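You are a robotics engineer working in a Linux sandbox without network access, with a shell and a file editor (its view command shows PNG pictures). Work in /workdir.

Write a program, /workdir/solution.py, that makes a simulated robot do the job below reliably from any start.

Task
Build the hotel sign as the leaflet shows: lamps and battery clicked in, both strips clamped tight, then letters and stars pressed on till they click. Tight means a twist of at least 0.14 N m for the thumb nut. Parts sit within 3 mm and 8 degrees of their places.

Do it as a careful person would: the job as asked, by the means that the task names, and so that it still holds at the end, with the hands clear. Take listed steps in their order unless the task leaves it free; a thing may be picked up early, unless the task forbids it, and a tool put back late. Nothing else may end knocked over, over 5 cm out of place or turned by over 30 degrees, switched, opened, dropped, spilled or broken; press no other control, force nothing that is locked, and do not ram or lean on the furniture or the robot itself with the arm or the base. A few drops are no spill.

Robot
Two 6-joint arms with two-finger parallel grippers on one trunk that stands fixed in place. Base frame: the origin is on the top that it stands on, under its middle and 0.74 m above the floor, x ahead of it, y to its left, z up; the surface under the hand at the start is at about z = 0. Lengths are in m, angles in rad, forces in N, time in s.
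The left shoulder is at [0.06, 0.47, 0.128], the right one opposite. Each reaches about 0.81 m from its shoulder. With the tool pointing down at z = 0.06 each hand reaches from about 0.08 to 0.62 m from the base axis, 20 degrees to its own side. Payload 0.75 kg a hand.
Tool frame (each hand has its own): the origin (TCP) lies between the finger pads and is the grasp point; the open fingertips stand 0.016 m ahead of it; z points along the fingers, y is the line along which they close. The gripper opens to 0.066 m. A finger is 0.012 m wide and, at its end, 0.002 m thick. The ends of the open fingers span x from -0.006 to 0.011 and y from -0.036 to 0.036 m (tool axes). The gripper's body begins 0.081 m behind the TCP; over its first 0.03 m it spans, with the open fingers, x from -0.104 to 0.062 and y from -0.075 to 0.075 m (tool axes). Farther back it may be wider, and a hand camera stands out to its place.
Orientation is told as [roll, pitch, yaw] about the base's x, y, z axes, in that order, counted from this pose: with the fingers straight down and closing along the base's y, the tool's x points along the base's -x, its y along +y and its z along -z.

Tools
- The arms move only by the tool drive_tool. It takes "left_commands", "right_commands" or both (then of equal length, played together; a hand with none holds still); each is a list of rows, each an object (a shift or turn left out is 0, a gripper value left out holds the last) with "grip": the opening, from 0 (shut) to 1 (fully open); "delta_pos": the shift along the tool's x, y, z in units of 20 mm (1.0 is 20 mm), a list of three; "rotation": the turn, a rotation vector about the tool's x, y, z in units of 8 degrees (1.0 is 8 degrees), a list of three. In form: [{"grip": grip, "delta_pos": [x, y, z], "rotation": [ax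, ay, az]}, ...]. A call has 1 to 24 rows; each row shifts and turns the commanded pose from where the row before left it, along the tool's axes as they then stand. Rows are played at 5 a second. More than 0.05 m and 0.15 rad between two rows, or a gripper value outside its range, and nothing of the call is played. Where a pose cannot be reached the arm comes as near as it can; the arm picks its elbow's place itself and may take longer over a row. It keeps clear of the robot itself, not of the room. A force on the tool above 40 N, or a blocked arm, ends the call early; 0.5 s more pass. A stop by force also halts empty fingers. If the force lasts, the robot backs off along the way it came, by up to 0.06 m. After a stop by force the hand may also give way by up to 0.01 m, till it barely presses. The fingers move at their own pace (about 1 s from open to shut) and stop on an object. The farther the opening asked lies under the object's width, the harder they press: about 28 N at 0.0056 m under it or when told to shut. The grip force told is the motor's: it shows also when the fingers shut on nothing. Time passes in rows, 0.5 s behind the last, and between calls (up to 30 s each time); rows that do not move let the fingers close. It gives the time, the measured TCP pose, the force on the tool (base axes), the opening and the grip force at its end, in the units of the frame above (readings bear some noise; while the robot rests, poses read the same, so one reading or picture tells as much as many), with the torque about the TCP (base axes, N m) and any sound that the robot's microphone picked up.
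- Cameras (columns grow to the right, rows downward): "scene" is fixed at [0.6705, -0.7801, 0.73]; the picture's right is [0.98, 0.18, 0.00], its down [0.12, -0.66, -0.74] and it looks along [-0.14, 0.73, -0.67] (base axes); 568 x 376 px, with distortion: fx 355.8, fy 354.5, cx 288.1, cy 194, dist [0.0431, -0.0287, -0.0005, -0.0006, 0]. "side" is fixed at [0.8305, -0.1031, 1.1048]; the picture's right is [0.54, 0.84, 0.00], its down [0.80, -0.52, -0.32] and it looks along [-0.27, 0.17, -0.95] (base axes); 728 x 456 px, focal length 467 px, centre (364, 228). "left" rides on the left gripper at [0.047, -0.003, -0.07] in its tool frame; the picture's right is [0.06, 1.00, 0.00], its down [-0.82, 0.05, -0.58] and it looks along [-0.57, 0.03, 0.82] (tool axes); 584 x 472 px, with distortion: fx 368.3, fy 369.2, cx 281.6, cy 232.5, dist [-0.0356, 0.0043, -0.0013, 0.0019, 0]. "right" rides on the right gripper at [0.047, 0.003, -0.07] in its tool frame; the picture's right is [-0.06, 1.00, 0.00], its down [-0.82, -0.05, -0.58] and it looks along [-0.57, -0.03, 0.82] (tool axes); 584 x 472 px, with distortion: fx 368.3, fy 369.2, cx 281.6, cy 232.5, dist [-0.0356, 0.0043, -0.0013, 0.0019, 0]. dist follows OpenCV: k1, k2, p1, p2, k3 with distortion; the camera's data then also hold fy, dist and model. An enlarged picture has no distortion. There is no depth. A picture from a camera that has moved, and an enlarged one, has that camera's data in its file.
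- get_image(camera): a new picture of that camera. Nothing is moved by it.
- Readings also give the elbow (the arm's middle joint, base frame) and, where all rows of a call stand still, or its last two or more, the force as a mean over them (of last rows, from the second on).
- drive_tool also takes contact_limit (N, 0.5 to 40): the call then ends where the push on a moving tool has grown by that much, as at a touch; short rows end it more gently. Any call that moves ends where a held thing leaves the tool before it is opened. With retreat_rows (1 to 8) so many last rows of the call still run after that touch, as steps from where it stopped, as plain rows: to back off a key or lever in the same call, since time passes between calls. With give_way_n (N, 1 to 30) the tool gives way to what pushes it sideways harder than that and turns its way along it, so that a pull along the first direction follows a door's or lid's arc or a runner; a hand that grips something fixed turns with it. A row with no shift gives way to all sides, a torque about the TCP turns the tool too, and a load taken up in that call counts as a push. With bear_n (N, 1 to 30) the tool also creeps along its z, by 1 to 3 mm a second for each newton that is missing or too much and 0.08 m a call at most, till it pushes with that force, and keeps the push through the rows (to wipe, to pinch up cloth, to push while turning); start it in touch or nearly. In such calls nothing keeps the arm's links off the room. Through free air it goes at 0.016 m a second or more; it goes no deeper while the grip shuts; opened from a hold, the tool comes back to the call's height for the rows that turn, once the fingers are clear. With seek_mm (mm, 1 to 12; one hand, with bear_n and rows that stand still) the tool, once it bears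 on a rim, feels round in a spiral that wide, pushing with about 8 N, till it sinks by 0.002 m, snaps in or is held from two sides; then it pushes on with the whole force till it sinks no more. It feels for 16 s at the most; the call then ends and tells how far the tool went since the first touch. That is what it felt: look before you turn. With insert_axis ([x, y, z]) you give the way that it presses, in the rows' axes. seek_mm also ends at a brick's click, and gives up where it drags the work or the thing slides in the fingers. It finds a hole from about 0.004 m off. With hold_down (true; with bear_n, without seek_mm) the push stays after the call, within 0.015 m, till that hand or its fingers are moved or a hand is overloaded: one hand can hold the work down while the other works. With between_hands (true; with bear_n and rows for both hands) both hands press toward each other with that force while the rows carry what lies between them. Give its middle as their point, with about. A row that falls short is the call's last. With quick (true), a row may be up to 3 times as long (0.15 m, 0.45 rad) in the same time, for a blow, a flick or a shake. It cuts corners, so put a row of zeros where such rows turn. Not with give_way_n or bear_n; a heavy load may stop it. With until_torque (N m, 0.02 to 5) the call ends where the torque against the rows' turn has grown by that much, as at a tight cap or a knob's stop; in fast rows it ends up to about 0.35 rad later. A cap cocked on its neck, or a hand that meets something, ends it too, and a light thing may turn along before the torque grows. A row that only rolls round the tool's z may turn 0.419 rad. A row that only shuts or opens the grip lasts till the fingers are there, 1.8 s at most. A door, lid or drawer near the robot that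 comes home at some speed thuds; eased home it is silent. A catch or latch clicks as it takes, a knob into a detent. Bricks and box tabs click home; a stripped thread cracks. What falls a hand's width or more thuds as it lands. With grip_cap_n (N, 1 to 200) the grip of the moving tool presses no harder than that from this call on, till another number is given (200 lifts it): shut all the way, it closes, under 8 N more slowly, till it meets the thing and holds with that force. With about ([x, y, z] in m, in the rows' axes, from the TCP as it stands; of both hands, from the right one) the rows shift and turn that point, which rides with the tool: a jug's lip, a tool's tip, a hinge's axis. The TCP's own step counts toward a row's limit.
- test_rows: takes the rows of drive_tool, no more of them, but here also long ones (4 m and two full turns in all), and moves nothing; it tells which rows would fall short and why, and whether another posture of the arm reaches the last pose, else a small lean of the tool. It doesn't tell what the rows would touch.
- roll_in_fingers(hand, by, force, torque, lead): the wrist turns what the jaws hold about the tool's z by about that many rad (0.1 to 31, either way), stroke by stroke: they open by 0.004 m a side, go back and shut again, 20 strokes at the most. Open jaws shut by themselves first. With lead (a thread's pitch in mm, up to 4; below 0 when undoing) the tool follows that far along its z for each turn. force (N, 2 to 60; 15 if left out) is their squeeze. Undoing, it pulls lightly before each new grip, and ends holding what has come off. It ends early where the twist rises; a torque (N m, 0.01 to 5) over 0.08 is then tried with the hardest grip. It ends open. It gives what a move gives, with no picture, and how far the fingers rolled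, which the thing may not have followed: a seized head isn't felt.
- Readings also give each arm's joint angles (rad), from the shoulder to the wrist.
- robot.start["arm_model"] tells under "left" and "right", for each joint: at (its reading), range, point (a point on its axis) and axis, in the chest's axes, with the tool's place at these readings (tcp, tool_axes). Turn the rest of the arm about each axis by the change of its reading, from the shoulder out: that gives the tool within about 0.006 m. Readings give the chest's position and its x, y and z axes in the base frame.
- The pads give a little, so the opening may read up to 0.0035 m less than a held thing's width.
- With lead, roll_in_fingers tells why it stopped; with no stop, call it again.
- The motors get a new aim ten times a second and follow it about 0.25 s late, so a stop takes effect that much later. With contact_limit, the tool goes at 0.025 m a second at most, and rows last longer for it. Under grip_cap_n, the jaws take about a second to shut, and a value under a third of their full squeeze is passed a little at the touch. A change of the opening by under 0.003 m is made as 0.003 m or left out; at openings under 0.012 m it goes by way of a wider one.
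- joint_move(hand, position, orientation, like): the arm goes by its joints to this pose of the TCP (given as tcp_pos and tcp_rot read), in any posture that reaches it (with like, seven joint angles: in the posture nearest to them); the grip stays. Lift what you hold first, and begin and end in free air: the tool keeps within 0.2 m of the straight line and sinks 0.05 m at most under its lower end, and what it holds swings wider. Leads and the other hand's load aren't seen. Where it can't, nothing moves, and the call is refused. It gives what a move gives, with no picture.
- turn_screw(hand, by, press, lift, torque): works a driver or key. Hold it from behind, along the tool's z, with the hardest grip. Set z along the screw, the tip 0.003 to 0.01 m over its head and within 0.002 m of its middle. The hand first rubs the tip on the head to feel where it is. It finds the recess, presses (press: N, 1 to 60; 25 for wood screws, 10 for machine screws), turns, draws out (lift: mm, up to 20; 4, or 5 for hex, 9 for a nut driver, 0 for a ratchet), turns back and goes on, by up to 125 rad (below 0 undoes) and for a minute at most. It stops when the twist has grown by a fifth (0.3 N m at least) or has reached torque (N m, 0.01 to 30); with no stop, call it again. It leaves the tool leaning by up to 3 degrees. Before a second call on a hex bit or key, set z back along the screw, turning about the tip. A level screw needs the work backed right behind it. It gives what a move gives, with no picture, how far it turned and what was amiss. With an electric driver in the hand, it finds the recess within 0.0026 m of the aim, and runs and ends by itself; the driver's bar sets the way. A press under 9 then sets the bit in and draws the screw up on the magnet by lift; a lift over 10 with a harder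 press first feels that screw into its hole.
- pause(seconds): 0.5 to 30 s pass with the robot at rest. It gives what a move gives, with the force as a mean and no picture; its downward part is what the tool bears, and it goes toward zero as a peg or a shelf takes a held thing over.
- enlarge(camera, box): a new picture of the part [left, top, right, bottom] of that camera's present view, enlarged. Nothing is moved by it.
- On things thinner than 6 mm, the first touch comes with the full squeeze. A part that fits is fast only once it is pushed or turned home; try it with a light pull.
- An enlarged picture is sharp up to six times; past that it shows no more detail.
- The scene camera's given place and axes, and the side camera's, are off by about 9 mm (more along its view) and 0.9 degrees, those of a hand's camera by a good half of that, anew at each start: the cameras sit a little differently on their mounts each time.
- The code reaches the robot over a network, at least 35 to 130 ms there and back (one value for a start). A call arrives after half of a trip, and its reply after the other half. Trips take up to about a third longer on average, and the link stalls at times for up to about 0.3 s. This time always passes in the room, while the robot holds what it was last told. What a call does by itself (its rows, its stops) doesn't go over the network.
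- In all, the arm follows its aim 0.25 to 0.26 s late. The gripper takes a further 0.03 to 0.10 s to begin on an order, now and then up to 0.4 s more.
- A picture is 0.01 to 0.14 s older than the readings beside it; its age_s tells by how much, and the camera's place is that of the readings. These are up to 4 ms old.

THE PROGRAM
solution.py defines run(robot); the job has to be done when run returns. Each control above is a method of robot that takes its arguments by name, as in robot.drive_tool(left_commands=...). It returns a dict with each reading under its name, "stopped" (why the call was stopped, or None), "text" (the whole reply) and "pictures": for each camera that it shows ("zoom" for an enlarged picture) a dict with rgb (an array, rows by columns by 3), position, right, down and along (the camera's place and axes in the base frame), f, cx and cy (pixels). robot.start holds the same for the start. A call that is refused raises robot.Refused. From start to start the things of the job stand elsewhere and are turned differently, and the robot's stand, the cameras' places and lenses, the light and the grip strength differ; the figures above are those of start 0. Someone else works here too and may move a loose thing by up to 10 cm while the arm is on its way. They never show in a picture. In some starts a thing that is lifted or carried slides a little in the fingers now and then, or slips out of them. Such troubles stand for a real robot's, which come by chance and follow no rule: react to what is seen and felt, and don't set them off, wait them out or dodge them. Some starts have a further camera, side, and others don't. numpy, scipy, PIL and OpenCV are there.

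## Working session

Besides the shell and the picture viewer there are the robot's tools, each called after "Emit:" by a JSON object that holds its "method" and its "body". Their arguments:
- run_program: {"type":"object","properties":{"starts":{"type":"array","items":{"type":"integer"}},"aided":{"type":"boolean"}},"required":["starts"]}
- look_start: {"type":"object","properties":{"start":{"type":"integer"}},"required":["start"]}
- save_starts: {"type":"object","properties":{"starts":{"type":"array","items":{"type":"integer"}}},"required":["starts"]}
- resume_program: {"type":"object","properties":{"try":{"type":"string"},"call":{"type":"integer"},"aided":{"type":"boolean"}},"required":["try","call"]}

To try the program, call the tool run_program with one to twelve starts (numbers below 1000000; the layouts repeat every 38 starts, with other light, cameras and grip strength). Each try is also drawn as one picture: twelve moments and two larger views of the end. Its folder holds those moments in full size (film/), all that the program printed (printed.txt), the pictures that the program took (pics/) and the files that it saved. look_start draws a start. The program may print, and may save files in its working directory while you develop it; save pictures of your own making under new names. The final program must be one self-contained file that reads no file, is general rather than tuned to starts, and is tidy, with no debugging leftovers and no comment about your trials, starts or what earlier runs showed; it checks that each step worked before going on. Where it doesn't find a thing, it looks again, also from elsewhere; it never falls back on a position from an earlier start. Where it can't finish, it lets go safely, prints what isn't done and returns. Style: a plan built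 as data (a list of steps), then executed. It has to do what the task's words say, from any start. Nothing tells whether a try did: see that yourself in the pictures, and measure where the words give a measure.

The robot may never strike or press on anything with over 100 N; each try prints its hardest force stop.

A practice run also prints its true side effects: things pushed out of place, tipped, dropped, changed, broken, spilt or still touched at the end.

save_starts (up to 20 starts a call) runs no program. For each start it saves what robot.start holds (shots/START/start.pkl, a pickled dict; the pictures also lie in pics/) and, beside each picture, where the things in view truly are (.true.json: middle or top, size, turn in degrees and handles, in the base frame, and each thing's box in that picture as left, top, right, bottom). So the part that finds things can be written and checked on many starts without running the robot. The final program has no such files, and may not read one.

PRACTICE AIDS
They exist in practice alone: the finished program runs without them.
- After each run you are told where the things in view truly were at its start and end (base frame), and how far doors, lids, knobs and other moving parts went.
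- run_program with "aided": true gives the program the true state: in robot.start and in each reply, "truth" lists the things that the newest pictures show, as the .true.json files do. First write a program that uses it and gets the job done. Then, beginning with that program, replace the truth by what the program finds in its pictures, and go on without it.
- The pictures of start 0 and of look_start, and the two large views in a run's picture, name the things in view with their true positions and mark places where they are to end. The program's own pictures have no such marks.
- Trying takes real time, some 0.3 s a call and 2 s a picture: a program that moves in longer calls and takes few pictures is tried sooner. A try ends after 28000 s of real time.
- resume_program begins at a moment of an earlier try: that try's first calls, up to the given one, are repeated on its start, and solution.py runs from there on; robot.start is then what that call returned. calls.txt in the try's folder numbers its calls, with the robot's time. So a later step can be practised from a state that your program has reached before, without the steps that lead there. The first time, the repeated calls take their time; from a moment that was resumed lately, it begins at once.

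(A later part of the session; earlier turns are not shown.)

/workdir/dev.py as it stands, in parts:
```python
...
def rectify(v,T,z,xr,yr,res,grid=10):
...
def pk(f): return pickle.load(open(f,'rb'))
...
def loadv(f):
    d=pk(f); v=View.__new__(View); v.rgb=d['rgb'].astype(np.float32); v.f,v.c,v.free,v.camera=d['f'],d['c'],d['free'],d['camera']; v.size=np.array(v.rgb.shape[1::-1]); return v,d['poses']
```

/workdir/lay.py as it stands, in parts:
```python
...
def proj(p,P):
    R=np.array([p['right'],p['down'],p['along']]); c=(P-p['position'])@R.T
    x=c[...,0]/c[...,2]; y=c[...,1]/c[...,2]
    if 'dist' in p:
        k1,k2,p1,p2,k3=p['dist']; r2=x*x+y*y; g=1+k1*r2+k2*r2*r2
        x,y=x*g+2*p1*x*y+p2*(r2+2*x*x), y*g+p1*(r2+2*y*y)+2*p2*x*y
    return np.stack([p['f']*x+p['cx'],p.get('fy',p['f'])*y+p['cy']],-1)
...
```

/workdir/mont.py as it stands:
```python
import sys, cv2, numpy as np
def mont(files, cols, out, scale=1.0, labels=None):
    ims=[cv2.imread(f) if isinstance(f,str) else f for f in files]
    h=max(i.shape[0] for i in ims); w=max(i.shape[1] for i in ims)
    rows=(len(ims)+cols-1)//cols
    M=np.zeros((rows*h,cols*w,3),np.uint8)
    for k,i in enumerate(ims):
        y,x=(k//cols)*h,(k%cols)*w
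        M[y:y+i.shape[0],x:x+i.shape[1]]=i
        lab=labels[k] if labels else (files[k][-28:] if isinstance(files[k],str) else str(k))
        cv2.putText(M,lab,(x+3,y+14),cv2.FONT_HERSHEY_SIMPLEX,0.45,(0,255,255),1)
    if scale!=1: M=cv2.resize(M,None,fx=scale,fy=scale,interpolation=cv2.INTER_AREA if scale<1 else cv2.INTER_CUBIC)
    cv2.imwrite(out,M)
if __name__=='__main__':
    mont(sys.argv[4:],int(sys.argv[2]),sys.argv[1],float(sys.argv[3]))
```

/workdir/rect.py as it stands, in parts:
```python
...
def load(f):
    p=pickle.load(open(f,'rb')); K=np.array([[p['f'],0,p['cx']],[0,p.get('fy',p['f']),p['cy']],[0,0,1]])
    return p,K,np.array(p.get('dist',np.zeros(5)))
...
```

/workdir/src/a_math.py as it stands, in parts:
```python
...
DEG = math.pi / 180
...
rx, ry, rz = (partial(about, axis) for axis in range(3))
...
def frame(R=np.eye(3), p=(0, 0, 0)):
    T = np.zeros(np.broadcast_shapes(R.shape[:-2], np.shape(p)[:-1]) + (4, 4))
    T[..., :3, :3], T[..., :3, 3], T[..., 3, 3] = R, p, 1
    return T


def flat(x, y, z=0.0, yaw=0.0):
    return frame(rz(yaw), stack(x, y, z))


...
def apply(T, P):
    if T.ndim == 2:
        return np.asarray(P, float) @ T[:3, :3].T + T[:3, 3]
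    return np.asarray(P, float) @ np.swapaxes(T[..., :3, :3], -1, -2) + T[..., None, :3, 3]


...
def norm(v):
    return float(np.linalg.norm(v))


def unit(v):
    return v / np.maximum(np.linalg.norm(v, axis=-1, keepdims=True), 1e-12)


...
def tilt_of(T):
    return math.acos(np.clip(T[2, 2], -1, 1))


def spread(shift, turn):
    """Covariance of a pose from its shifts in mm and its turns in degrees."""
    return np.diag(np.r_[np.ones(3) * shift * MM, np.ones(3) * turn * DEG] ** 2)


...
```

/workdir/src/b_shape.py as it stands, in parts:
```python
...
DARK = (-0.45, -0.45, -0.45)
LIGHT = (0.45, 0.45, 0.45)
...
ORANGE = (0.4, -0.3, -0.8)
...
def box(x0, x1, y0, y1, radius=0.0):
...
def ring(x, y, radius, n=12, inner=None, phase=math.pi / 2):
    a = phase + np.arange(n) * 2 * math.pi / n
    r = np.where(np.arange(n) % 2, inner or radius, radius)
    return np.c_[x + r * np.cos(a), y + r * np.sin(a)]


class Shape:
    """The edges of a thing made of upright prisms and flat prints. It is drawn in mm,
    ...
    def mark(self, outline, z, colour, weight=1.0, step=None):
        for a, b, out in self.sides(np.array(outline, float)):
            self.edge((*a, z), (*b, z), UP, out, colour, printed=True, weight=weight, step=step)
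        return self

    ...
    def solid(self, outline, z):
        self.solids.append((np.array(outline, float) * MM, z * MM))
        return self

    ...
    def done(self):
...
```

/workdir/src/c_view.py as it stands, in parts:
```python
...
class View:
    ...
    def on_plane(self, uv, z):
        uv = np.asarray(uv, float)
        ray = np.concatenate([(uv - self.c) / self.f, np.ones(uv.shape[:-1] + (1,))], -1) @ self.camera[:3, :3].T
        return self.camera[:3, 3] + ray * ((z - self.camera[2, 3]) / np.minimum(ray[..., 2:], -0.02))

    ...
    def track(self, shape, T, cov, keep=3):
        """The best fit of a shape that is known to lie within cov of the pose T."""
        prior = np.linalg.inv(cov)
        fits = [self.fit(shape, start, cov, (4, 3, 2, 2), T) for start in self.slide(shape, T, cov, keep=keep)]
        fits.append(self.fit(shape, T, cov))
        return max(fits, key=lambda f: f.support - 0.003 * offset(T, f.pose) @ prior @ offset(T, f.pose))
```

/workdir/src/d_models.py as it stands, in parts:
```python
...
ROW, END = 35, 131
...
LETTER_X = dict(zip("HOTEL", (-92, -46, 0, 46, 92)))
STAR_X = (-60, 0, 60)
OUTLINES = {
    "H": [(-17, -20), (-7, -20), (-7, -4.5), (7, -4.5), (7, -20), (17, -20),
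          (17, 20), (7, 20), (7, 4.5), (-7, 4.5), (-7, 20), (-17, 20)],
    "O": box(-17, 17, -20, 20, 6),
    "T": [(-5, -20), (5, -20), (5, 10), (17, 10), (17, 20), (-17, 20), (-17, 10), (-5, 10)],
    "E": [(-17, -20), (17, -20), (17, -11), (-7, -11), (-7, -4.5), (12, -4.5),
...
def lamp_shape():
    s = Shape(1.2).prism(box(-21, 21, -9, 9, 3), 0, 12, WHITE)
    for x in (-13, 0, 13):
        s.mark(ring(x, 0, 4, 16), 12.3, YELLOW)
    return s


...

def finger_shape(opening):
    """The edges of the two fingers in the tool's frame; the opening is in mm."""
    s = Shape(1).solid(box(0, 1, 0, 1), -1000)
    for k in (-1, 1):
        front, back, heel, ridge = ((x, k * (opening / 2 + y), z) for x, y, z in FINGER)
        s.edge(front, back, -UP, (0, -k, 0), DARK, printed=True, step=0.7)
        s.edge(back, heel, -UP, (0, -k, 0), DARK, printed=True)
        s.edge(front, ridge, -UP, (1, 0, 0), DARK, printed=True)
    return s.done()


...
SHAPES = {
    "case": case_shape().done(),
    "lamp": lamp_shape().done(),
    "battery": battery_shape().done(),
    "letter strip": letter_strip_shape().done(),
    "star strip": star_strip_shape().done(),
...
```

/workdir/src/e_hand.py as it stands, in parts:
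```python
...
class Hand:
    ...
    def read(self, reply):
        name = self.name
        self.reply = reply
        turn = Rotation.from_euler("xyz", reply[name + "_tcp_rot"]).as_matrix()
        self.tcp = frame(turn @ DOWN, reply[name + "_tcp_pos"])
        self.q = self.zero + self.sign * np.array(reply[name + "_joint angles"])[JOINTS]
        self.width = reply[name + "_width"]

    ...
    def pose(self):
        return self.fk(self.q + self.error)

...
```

View /workdir/tmp/m.png

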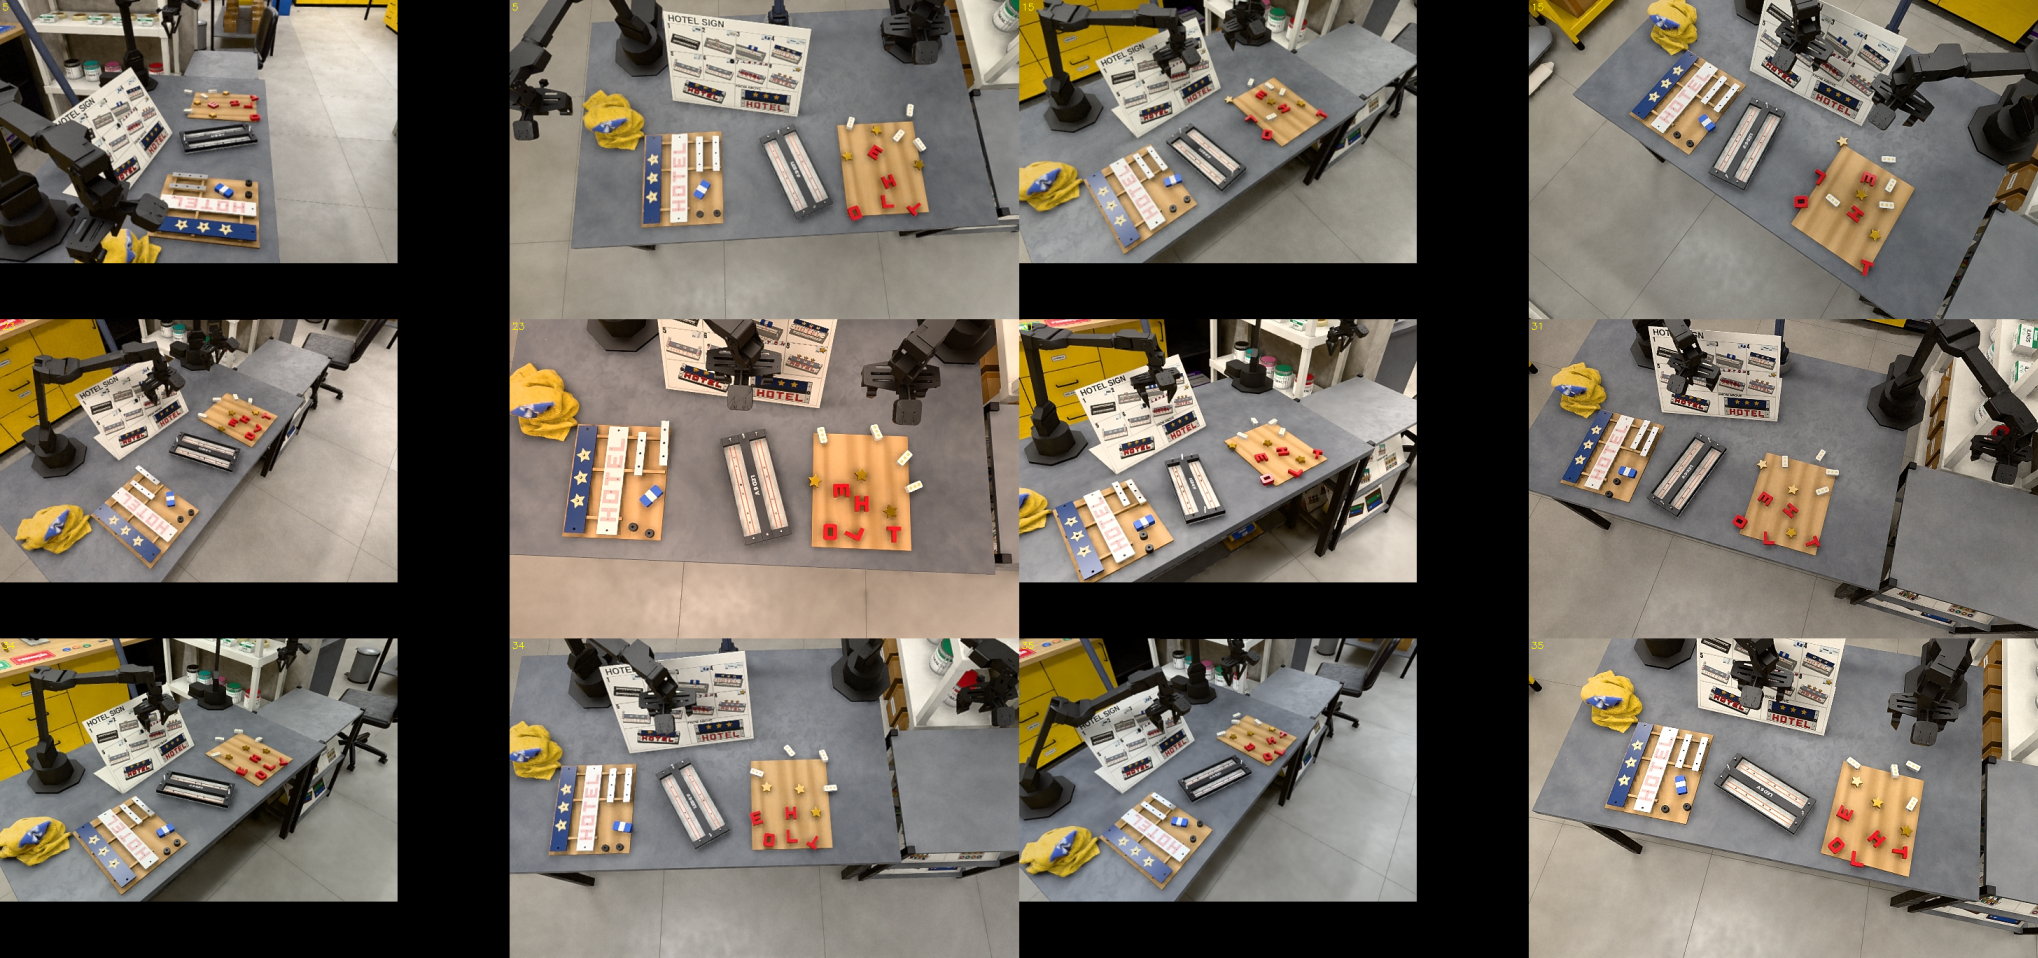

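```bash
cd /workdir && python3 - <<'E'
import pickle,cv2,numpy as np
from mont import mont
st=pickle.load(open(f'shots/34/start.pkl','rb'))
a=st['pictures']['scene']['rgb'][30:200,100:300,::-1]; b=st['pictures']['side']['rgb'][0:170,110:370,::-1]
ims=[cv2.resize(i,None,fx=4,fy=4,interpolation=cv2.INTER_CUBIC) for i in (a,b)]
mont(ims,2,'tmp/m.png')
E
```

```text
(no output)
```

View /workdir/tmp/m.png

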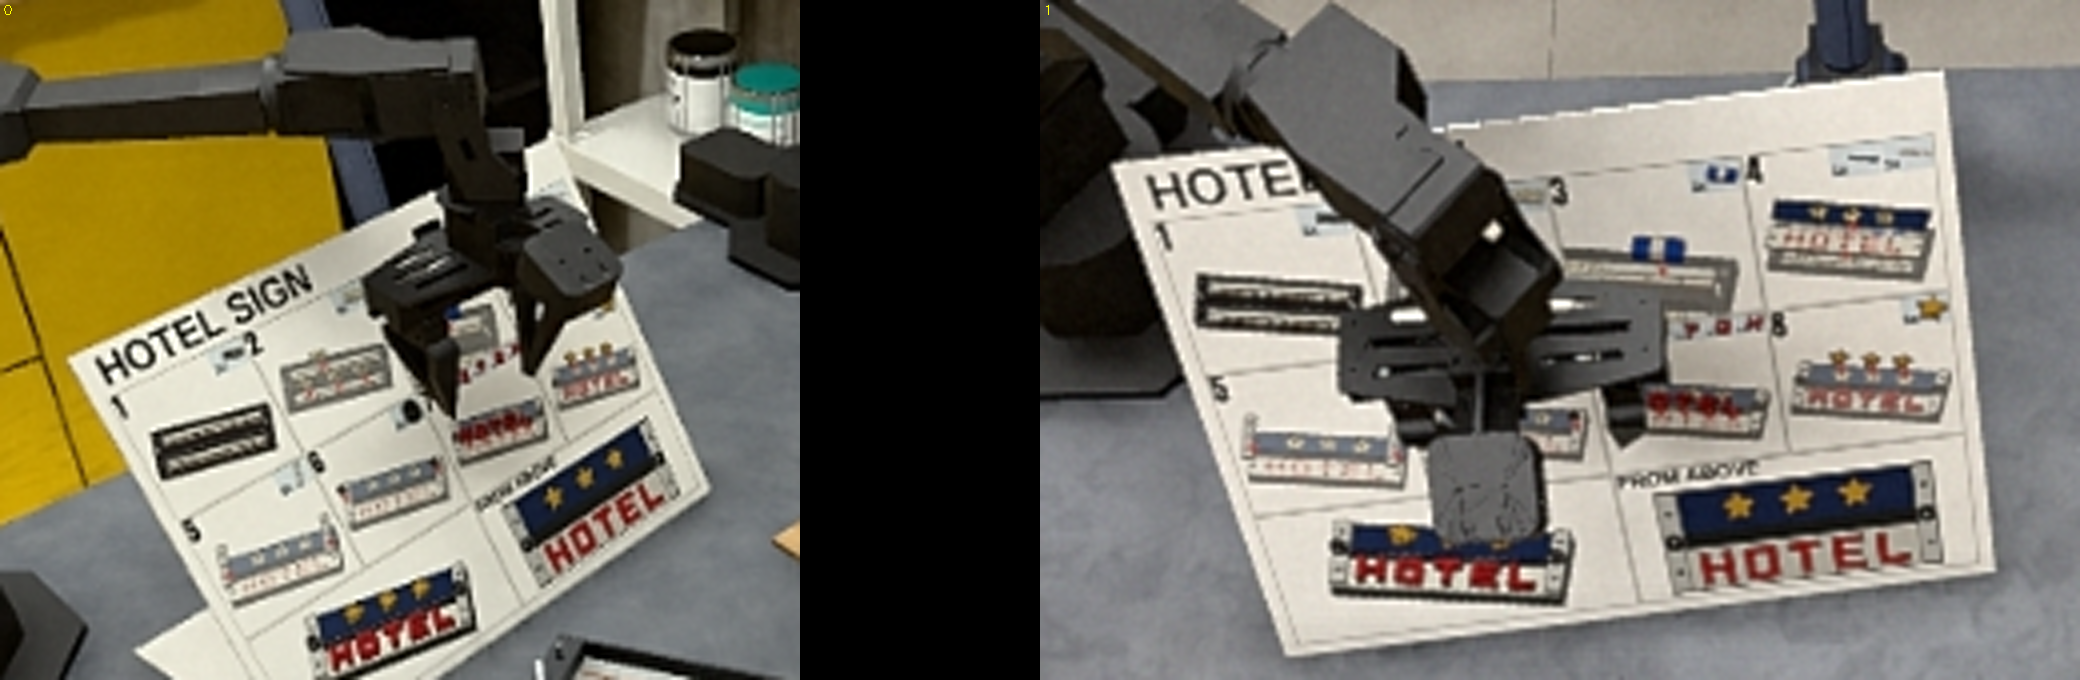

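```bash
cd /workdir && cat > tmp/leaf.py <<'E'
exec(open('/workdir/dev.py').read())
from scipy.optimize import least_squares
from lay import proj
st=pk('shots/34/start.pkl')
sc=lambda x,y:((x+0.5)/4-0.5+100,(y+0.5)/4-0.5+30); sd=lambda x,y:((x-1040+0.5)/4-0.5+110,(y+0.5)/4-0.5)
obs=[('scene',(-1,1),sc(68,358)),('scene',(1,0),sc(712,490)),('side',(-1,1),sd(1113,161)),('side',(1,1),sd(1942,70)),('side',(1,0),sd(1996,570)),('side',(-1,0),sd(1284,657))]
def P(x,c): return apply(flat(x[0],x[1],0.003,x[2]),[-c[1]*x[4]*math.cos(x[5]),c[0]*x[3]/2,c[1]*x[4]*math.sin(x[5])])
r=least_squares(lambda x:np.concatenate([proj(st['pictures'][c],P(x,k))-uv for c,k,uv in obs]),[0.3,0,0,0.42,0.3,0.9])
print(r.x*[1000,1000,57.3,1000,1000,57.3],r.fun)
# rectify hand views on that slope
for tilt in (50,55,60):
  pass
E
python3 tmp/leaf.py; python3 mont.py tmp/m.png 6 0.57 runs/016_start*/v006_survey.jpg runs/016_start*/v015_survey.jpg
```

```text
[ 303.39 -121.87    5.75  425.1   299.88   57.96] [-0.51 -0.55  0.43 -1.67  0.54  0.46 -0.05  0.01 -0.66  0.21 -0.32  0.13]
```

View /workdir/tmp/m.png

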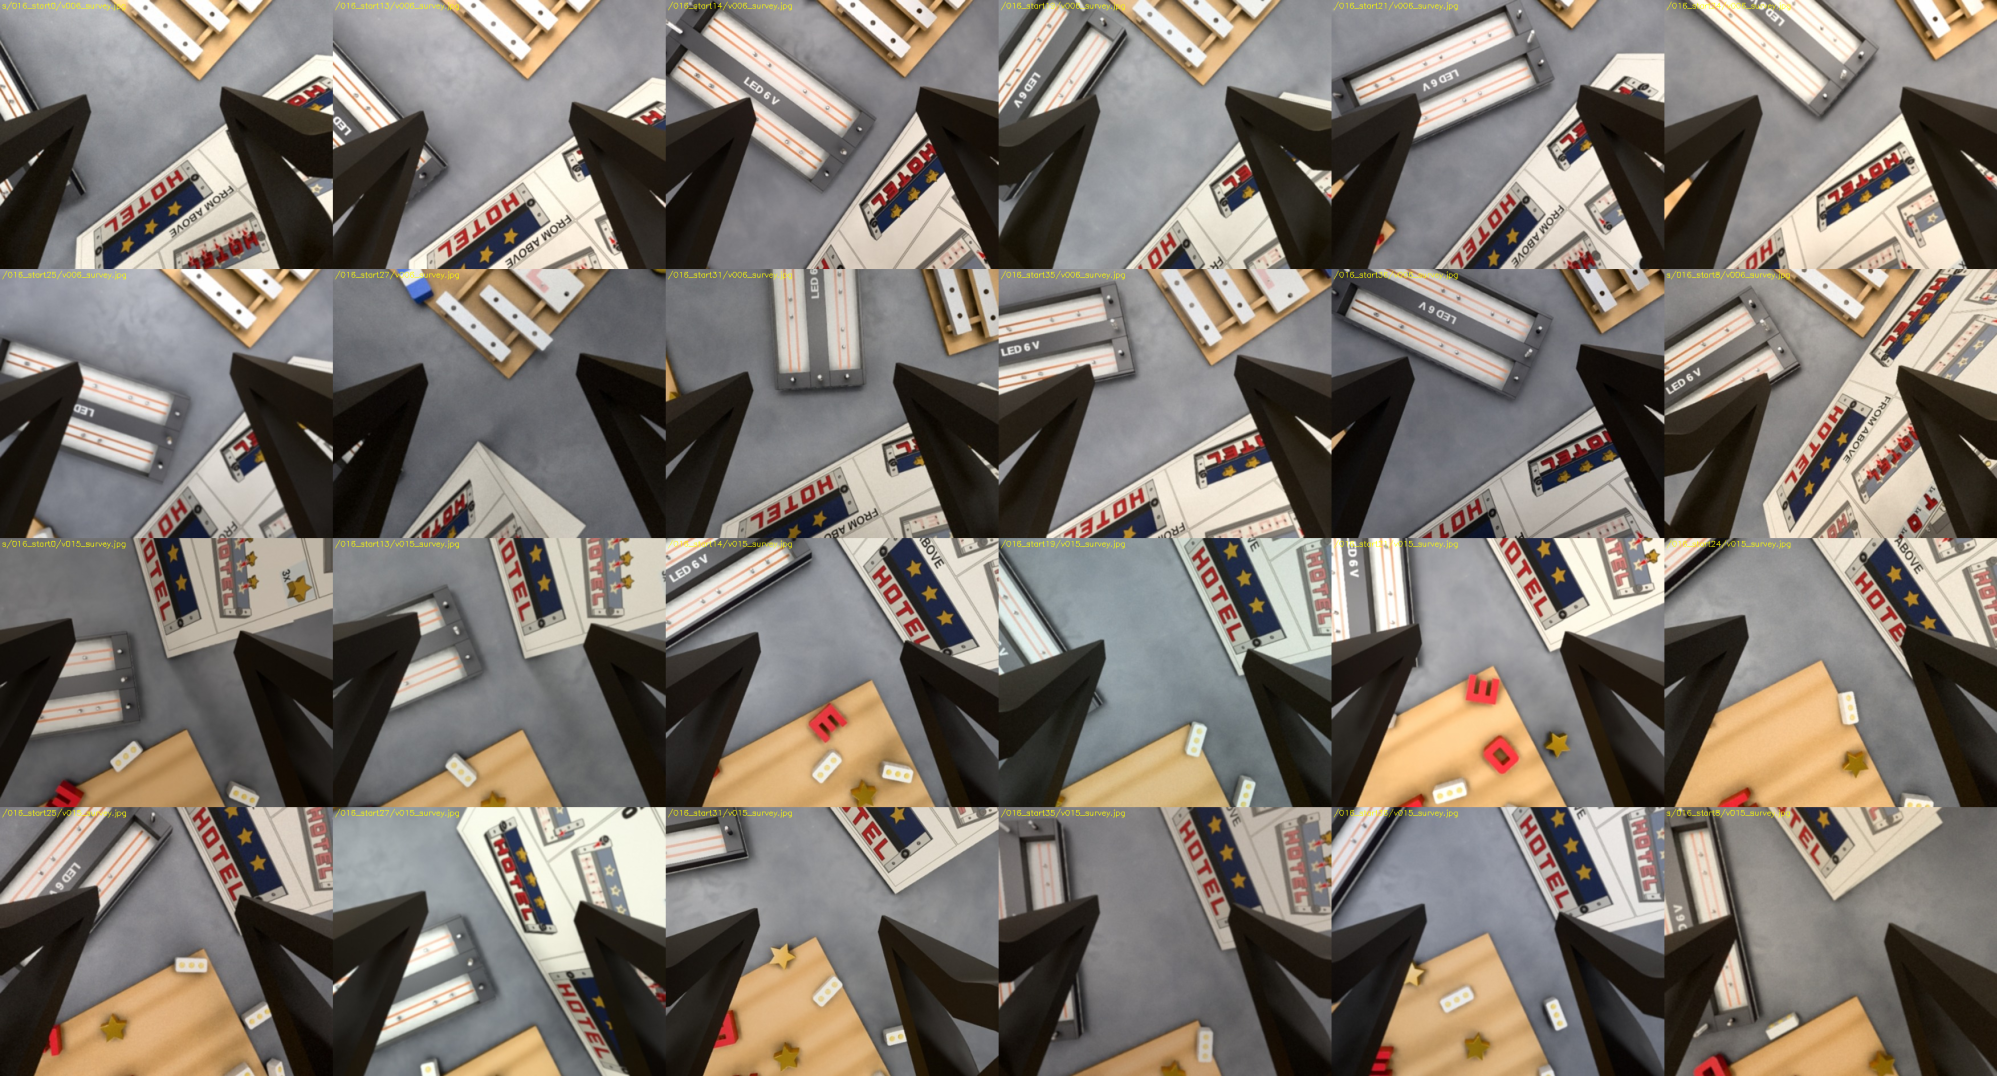

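```bash
cd /workdir && cat > tmp/leaf2.py <<'E'
exec(open('/workdir/dev.py').read())
from scipy.optimize import least_squares
def LEAF(x,y,yaw,tilt=58*DEG): return flat(x,y,0.002,yaw)@frame(rz(math.pi/2)@rx(tilt))
k=1/0.57
def px(col,row,x,y): return ((x*k-col*584),(y*k-row*472))
ims=[]
for f,corner,other,side in (('016_start0/v006',px(0,0,77,238),px(0,0,322,56),1),('016_start8/v006',px(5,1,1763,500),px(5,1,1875,320),1),('016_start27/v006',px(1,1,478,442),px(1,1,400,537),-1)):
    v,_=loadv(f'runs/{f}_survey.pkl')
    A,B=v.on_plane(corner,0.002),v.on_plane(other,0.002); d=unit(A-B)*side; print(norm(A-B))
    c=A-d*side*0.21; T=LEAF(c[0],c[1],math.atan2(d[1],d[0])-math.pi/2); print(c)
    ims.append(rectify(v,T,0,(-230,230),(-15,170),0.46,10))
mont(ims,2,'tmp/m.png')
E
python3 tmp/leaf2.py
```

```text
0.4309752440261909
[ 0.32 -0.14  0.  ]
0.29959654012224
[ 0.39 -0.17  0.  ]
0.17329960440129263
[0.35 0.14 0.  ]
```

View /workdir/tmp/m.png

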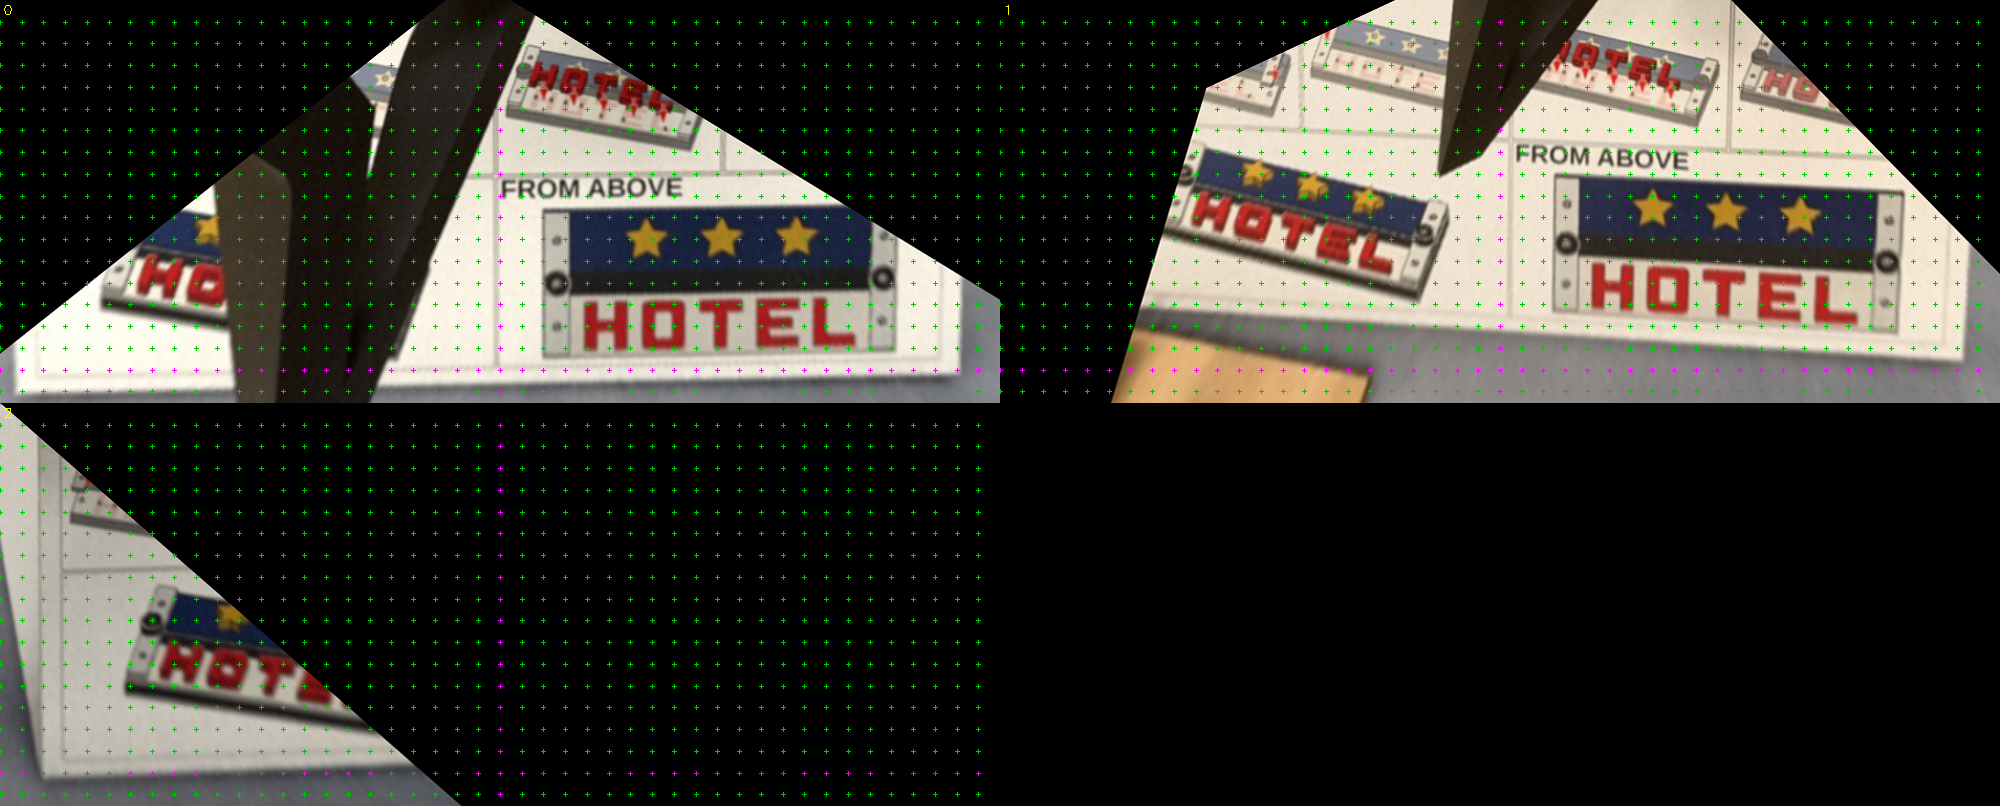

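```bash
cd /workdir && python3 - <<'E'
s=open('src/d_models.py').read()
s=s.replace('''def finger_shape(opening):''','''def leaflet_shape():
    """The card in its own plane: its rim, and the picture of the sign from above."""
    s, middle, scale = Shape(3).solid(box(0, 1, 0, 1), 0), np.array([104, 45.3]), 0.555
    s.mark(box(-210, 210, 0, 297), 0, LIGHT, step=6).mark(box(37, 171, 40, 77), 0, DARK)
    for letter, x in LETTER_X.items():
        s.mark(middle + scale * (np.array(OUTLINES[letter]) + (x, -ROW)), 0, (0, -0.7, -0.7), weight=0.4)
    for x in STAR_X:
        s.mark(middle + scale * ring(x, ROW, 20, 10, 10), 0, ORANGE, weight=0.4)
    return s


def finger_shape(opening):''')
s=s.replace('''    "lamp": lamp_shape().done(),''','''    "leaflet": leaflet_shape().done(),
    "lamp": lamp_shape().done(),''')
open('src/d_models.py','w').write(s)
E
cat > tmp/leaf2.py <<'E'
exec(open('/workdir/dev.py').read())
def LEAF(x,y,yaw,tilt=58*DEG): return flat(x,y,0.002,yaw)@frame(rz(math.pi/2)@rx(tilt))
k=1/0.57
def px(col,row,x,y): return ((x*k-col*584),(y*k-row*472))
ims=[]
for f,corner,other,side in (('016_start0/v006',px(0,0,77,238),px(0,0,322,56),1),('016_start8/v006',px(5,1,1763,500),px(5,1,1875,320),1),('016_start21/v006',px(4,0,1440,290),px(4,0,1617,55),1),('016_start13/v006',px(1,0,395,262),px(1,0,650,80),1)):
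    v,_=loadv(f'runs/{f}_survey.pkl')
    A,B=v.on_plane(corner,0.002),v.on_plane(other,0.002); d=unit(A-B)*side
    c=A-d*side*0.21 if '21' not in f else B+d*0.21; T=LEAF(c[0],c[1],math.atan2(d[1],d[0])-math.pi/2)
    g=v.track(SHAPES['leaflet'],T,spread(8,3)); g=v.track(SHAPES['leaflet'],g.pose,spread(5,3)); print(g.support,g.pose[:3,3]*1000,tilt_of(g.pose)/DEG,g.pose[2,0]/DEG)
    ims.append(rectify(v,g.pose,0,(-230,230),(-15,170),0.46,10))
mont(ims,2,'tmp/m.png')
E
python3 tmp/leaf2.py
```

```text
0.7643236857369714 [ 328.59 -145.82   10.6 ] 58.45421224730116 -0.253187777658509
0.8242543422345324 [ 377.38 -170.96   10.86] 59.15545726897845 0.5270485412703729
0.8428345145507906 [ 312.67 -121.52    3.6 ] 60.214123576175886 1.471958924523443
0.8382196830537828 [ 303.16 -126.87    6.45] 60.56713223838142 1.2017487601383892
```

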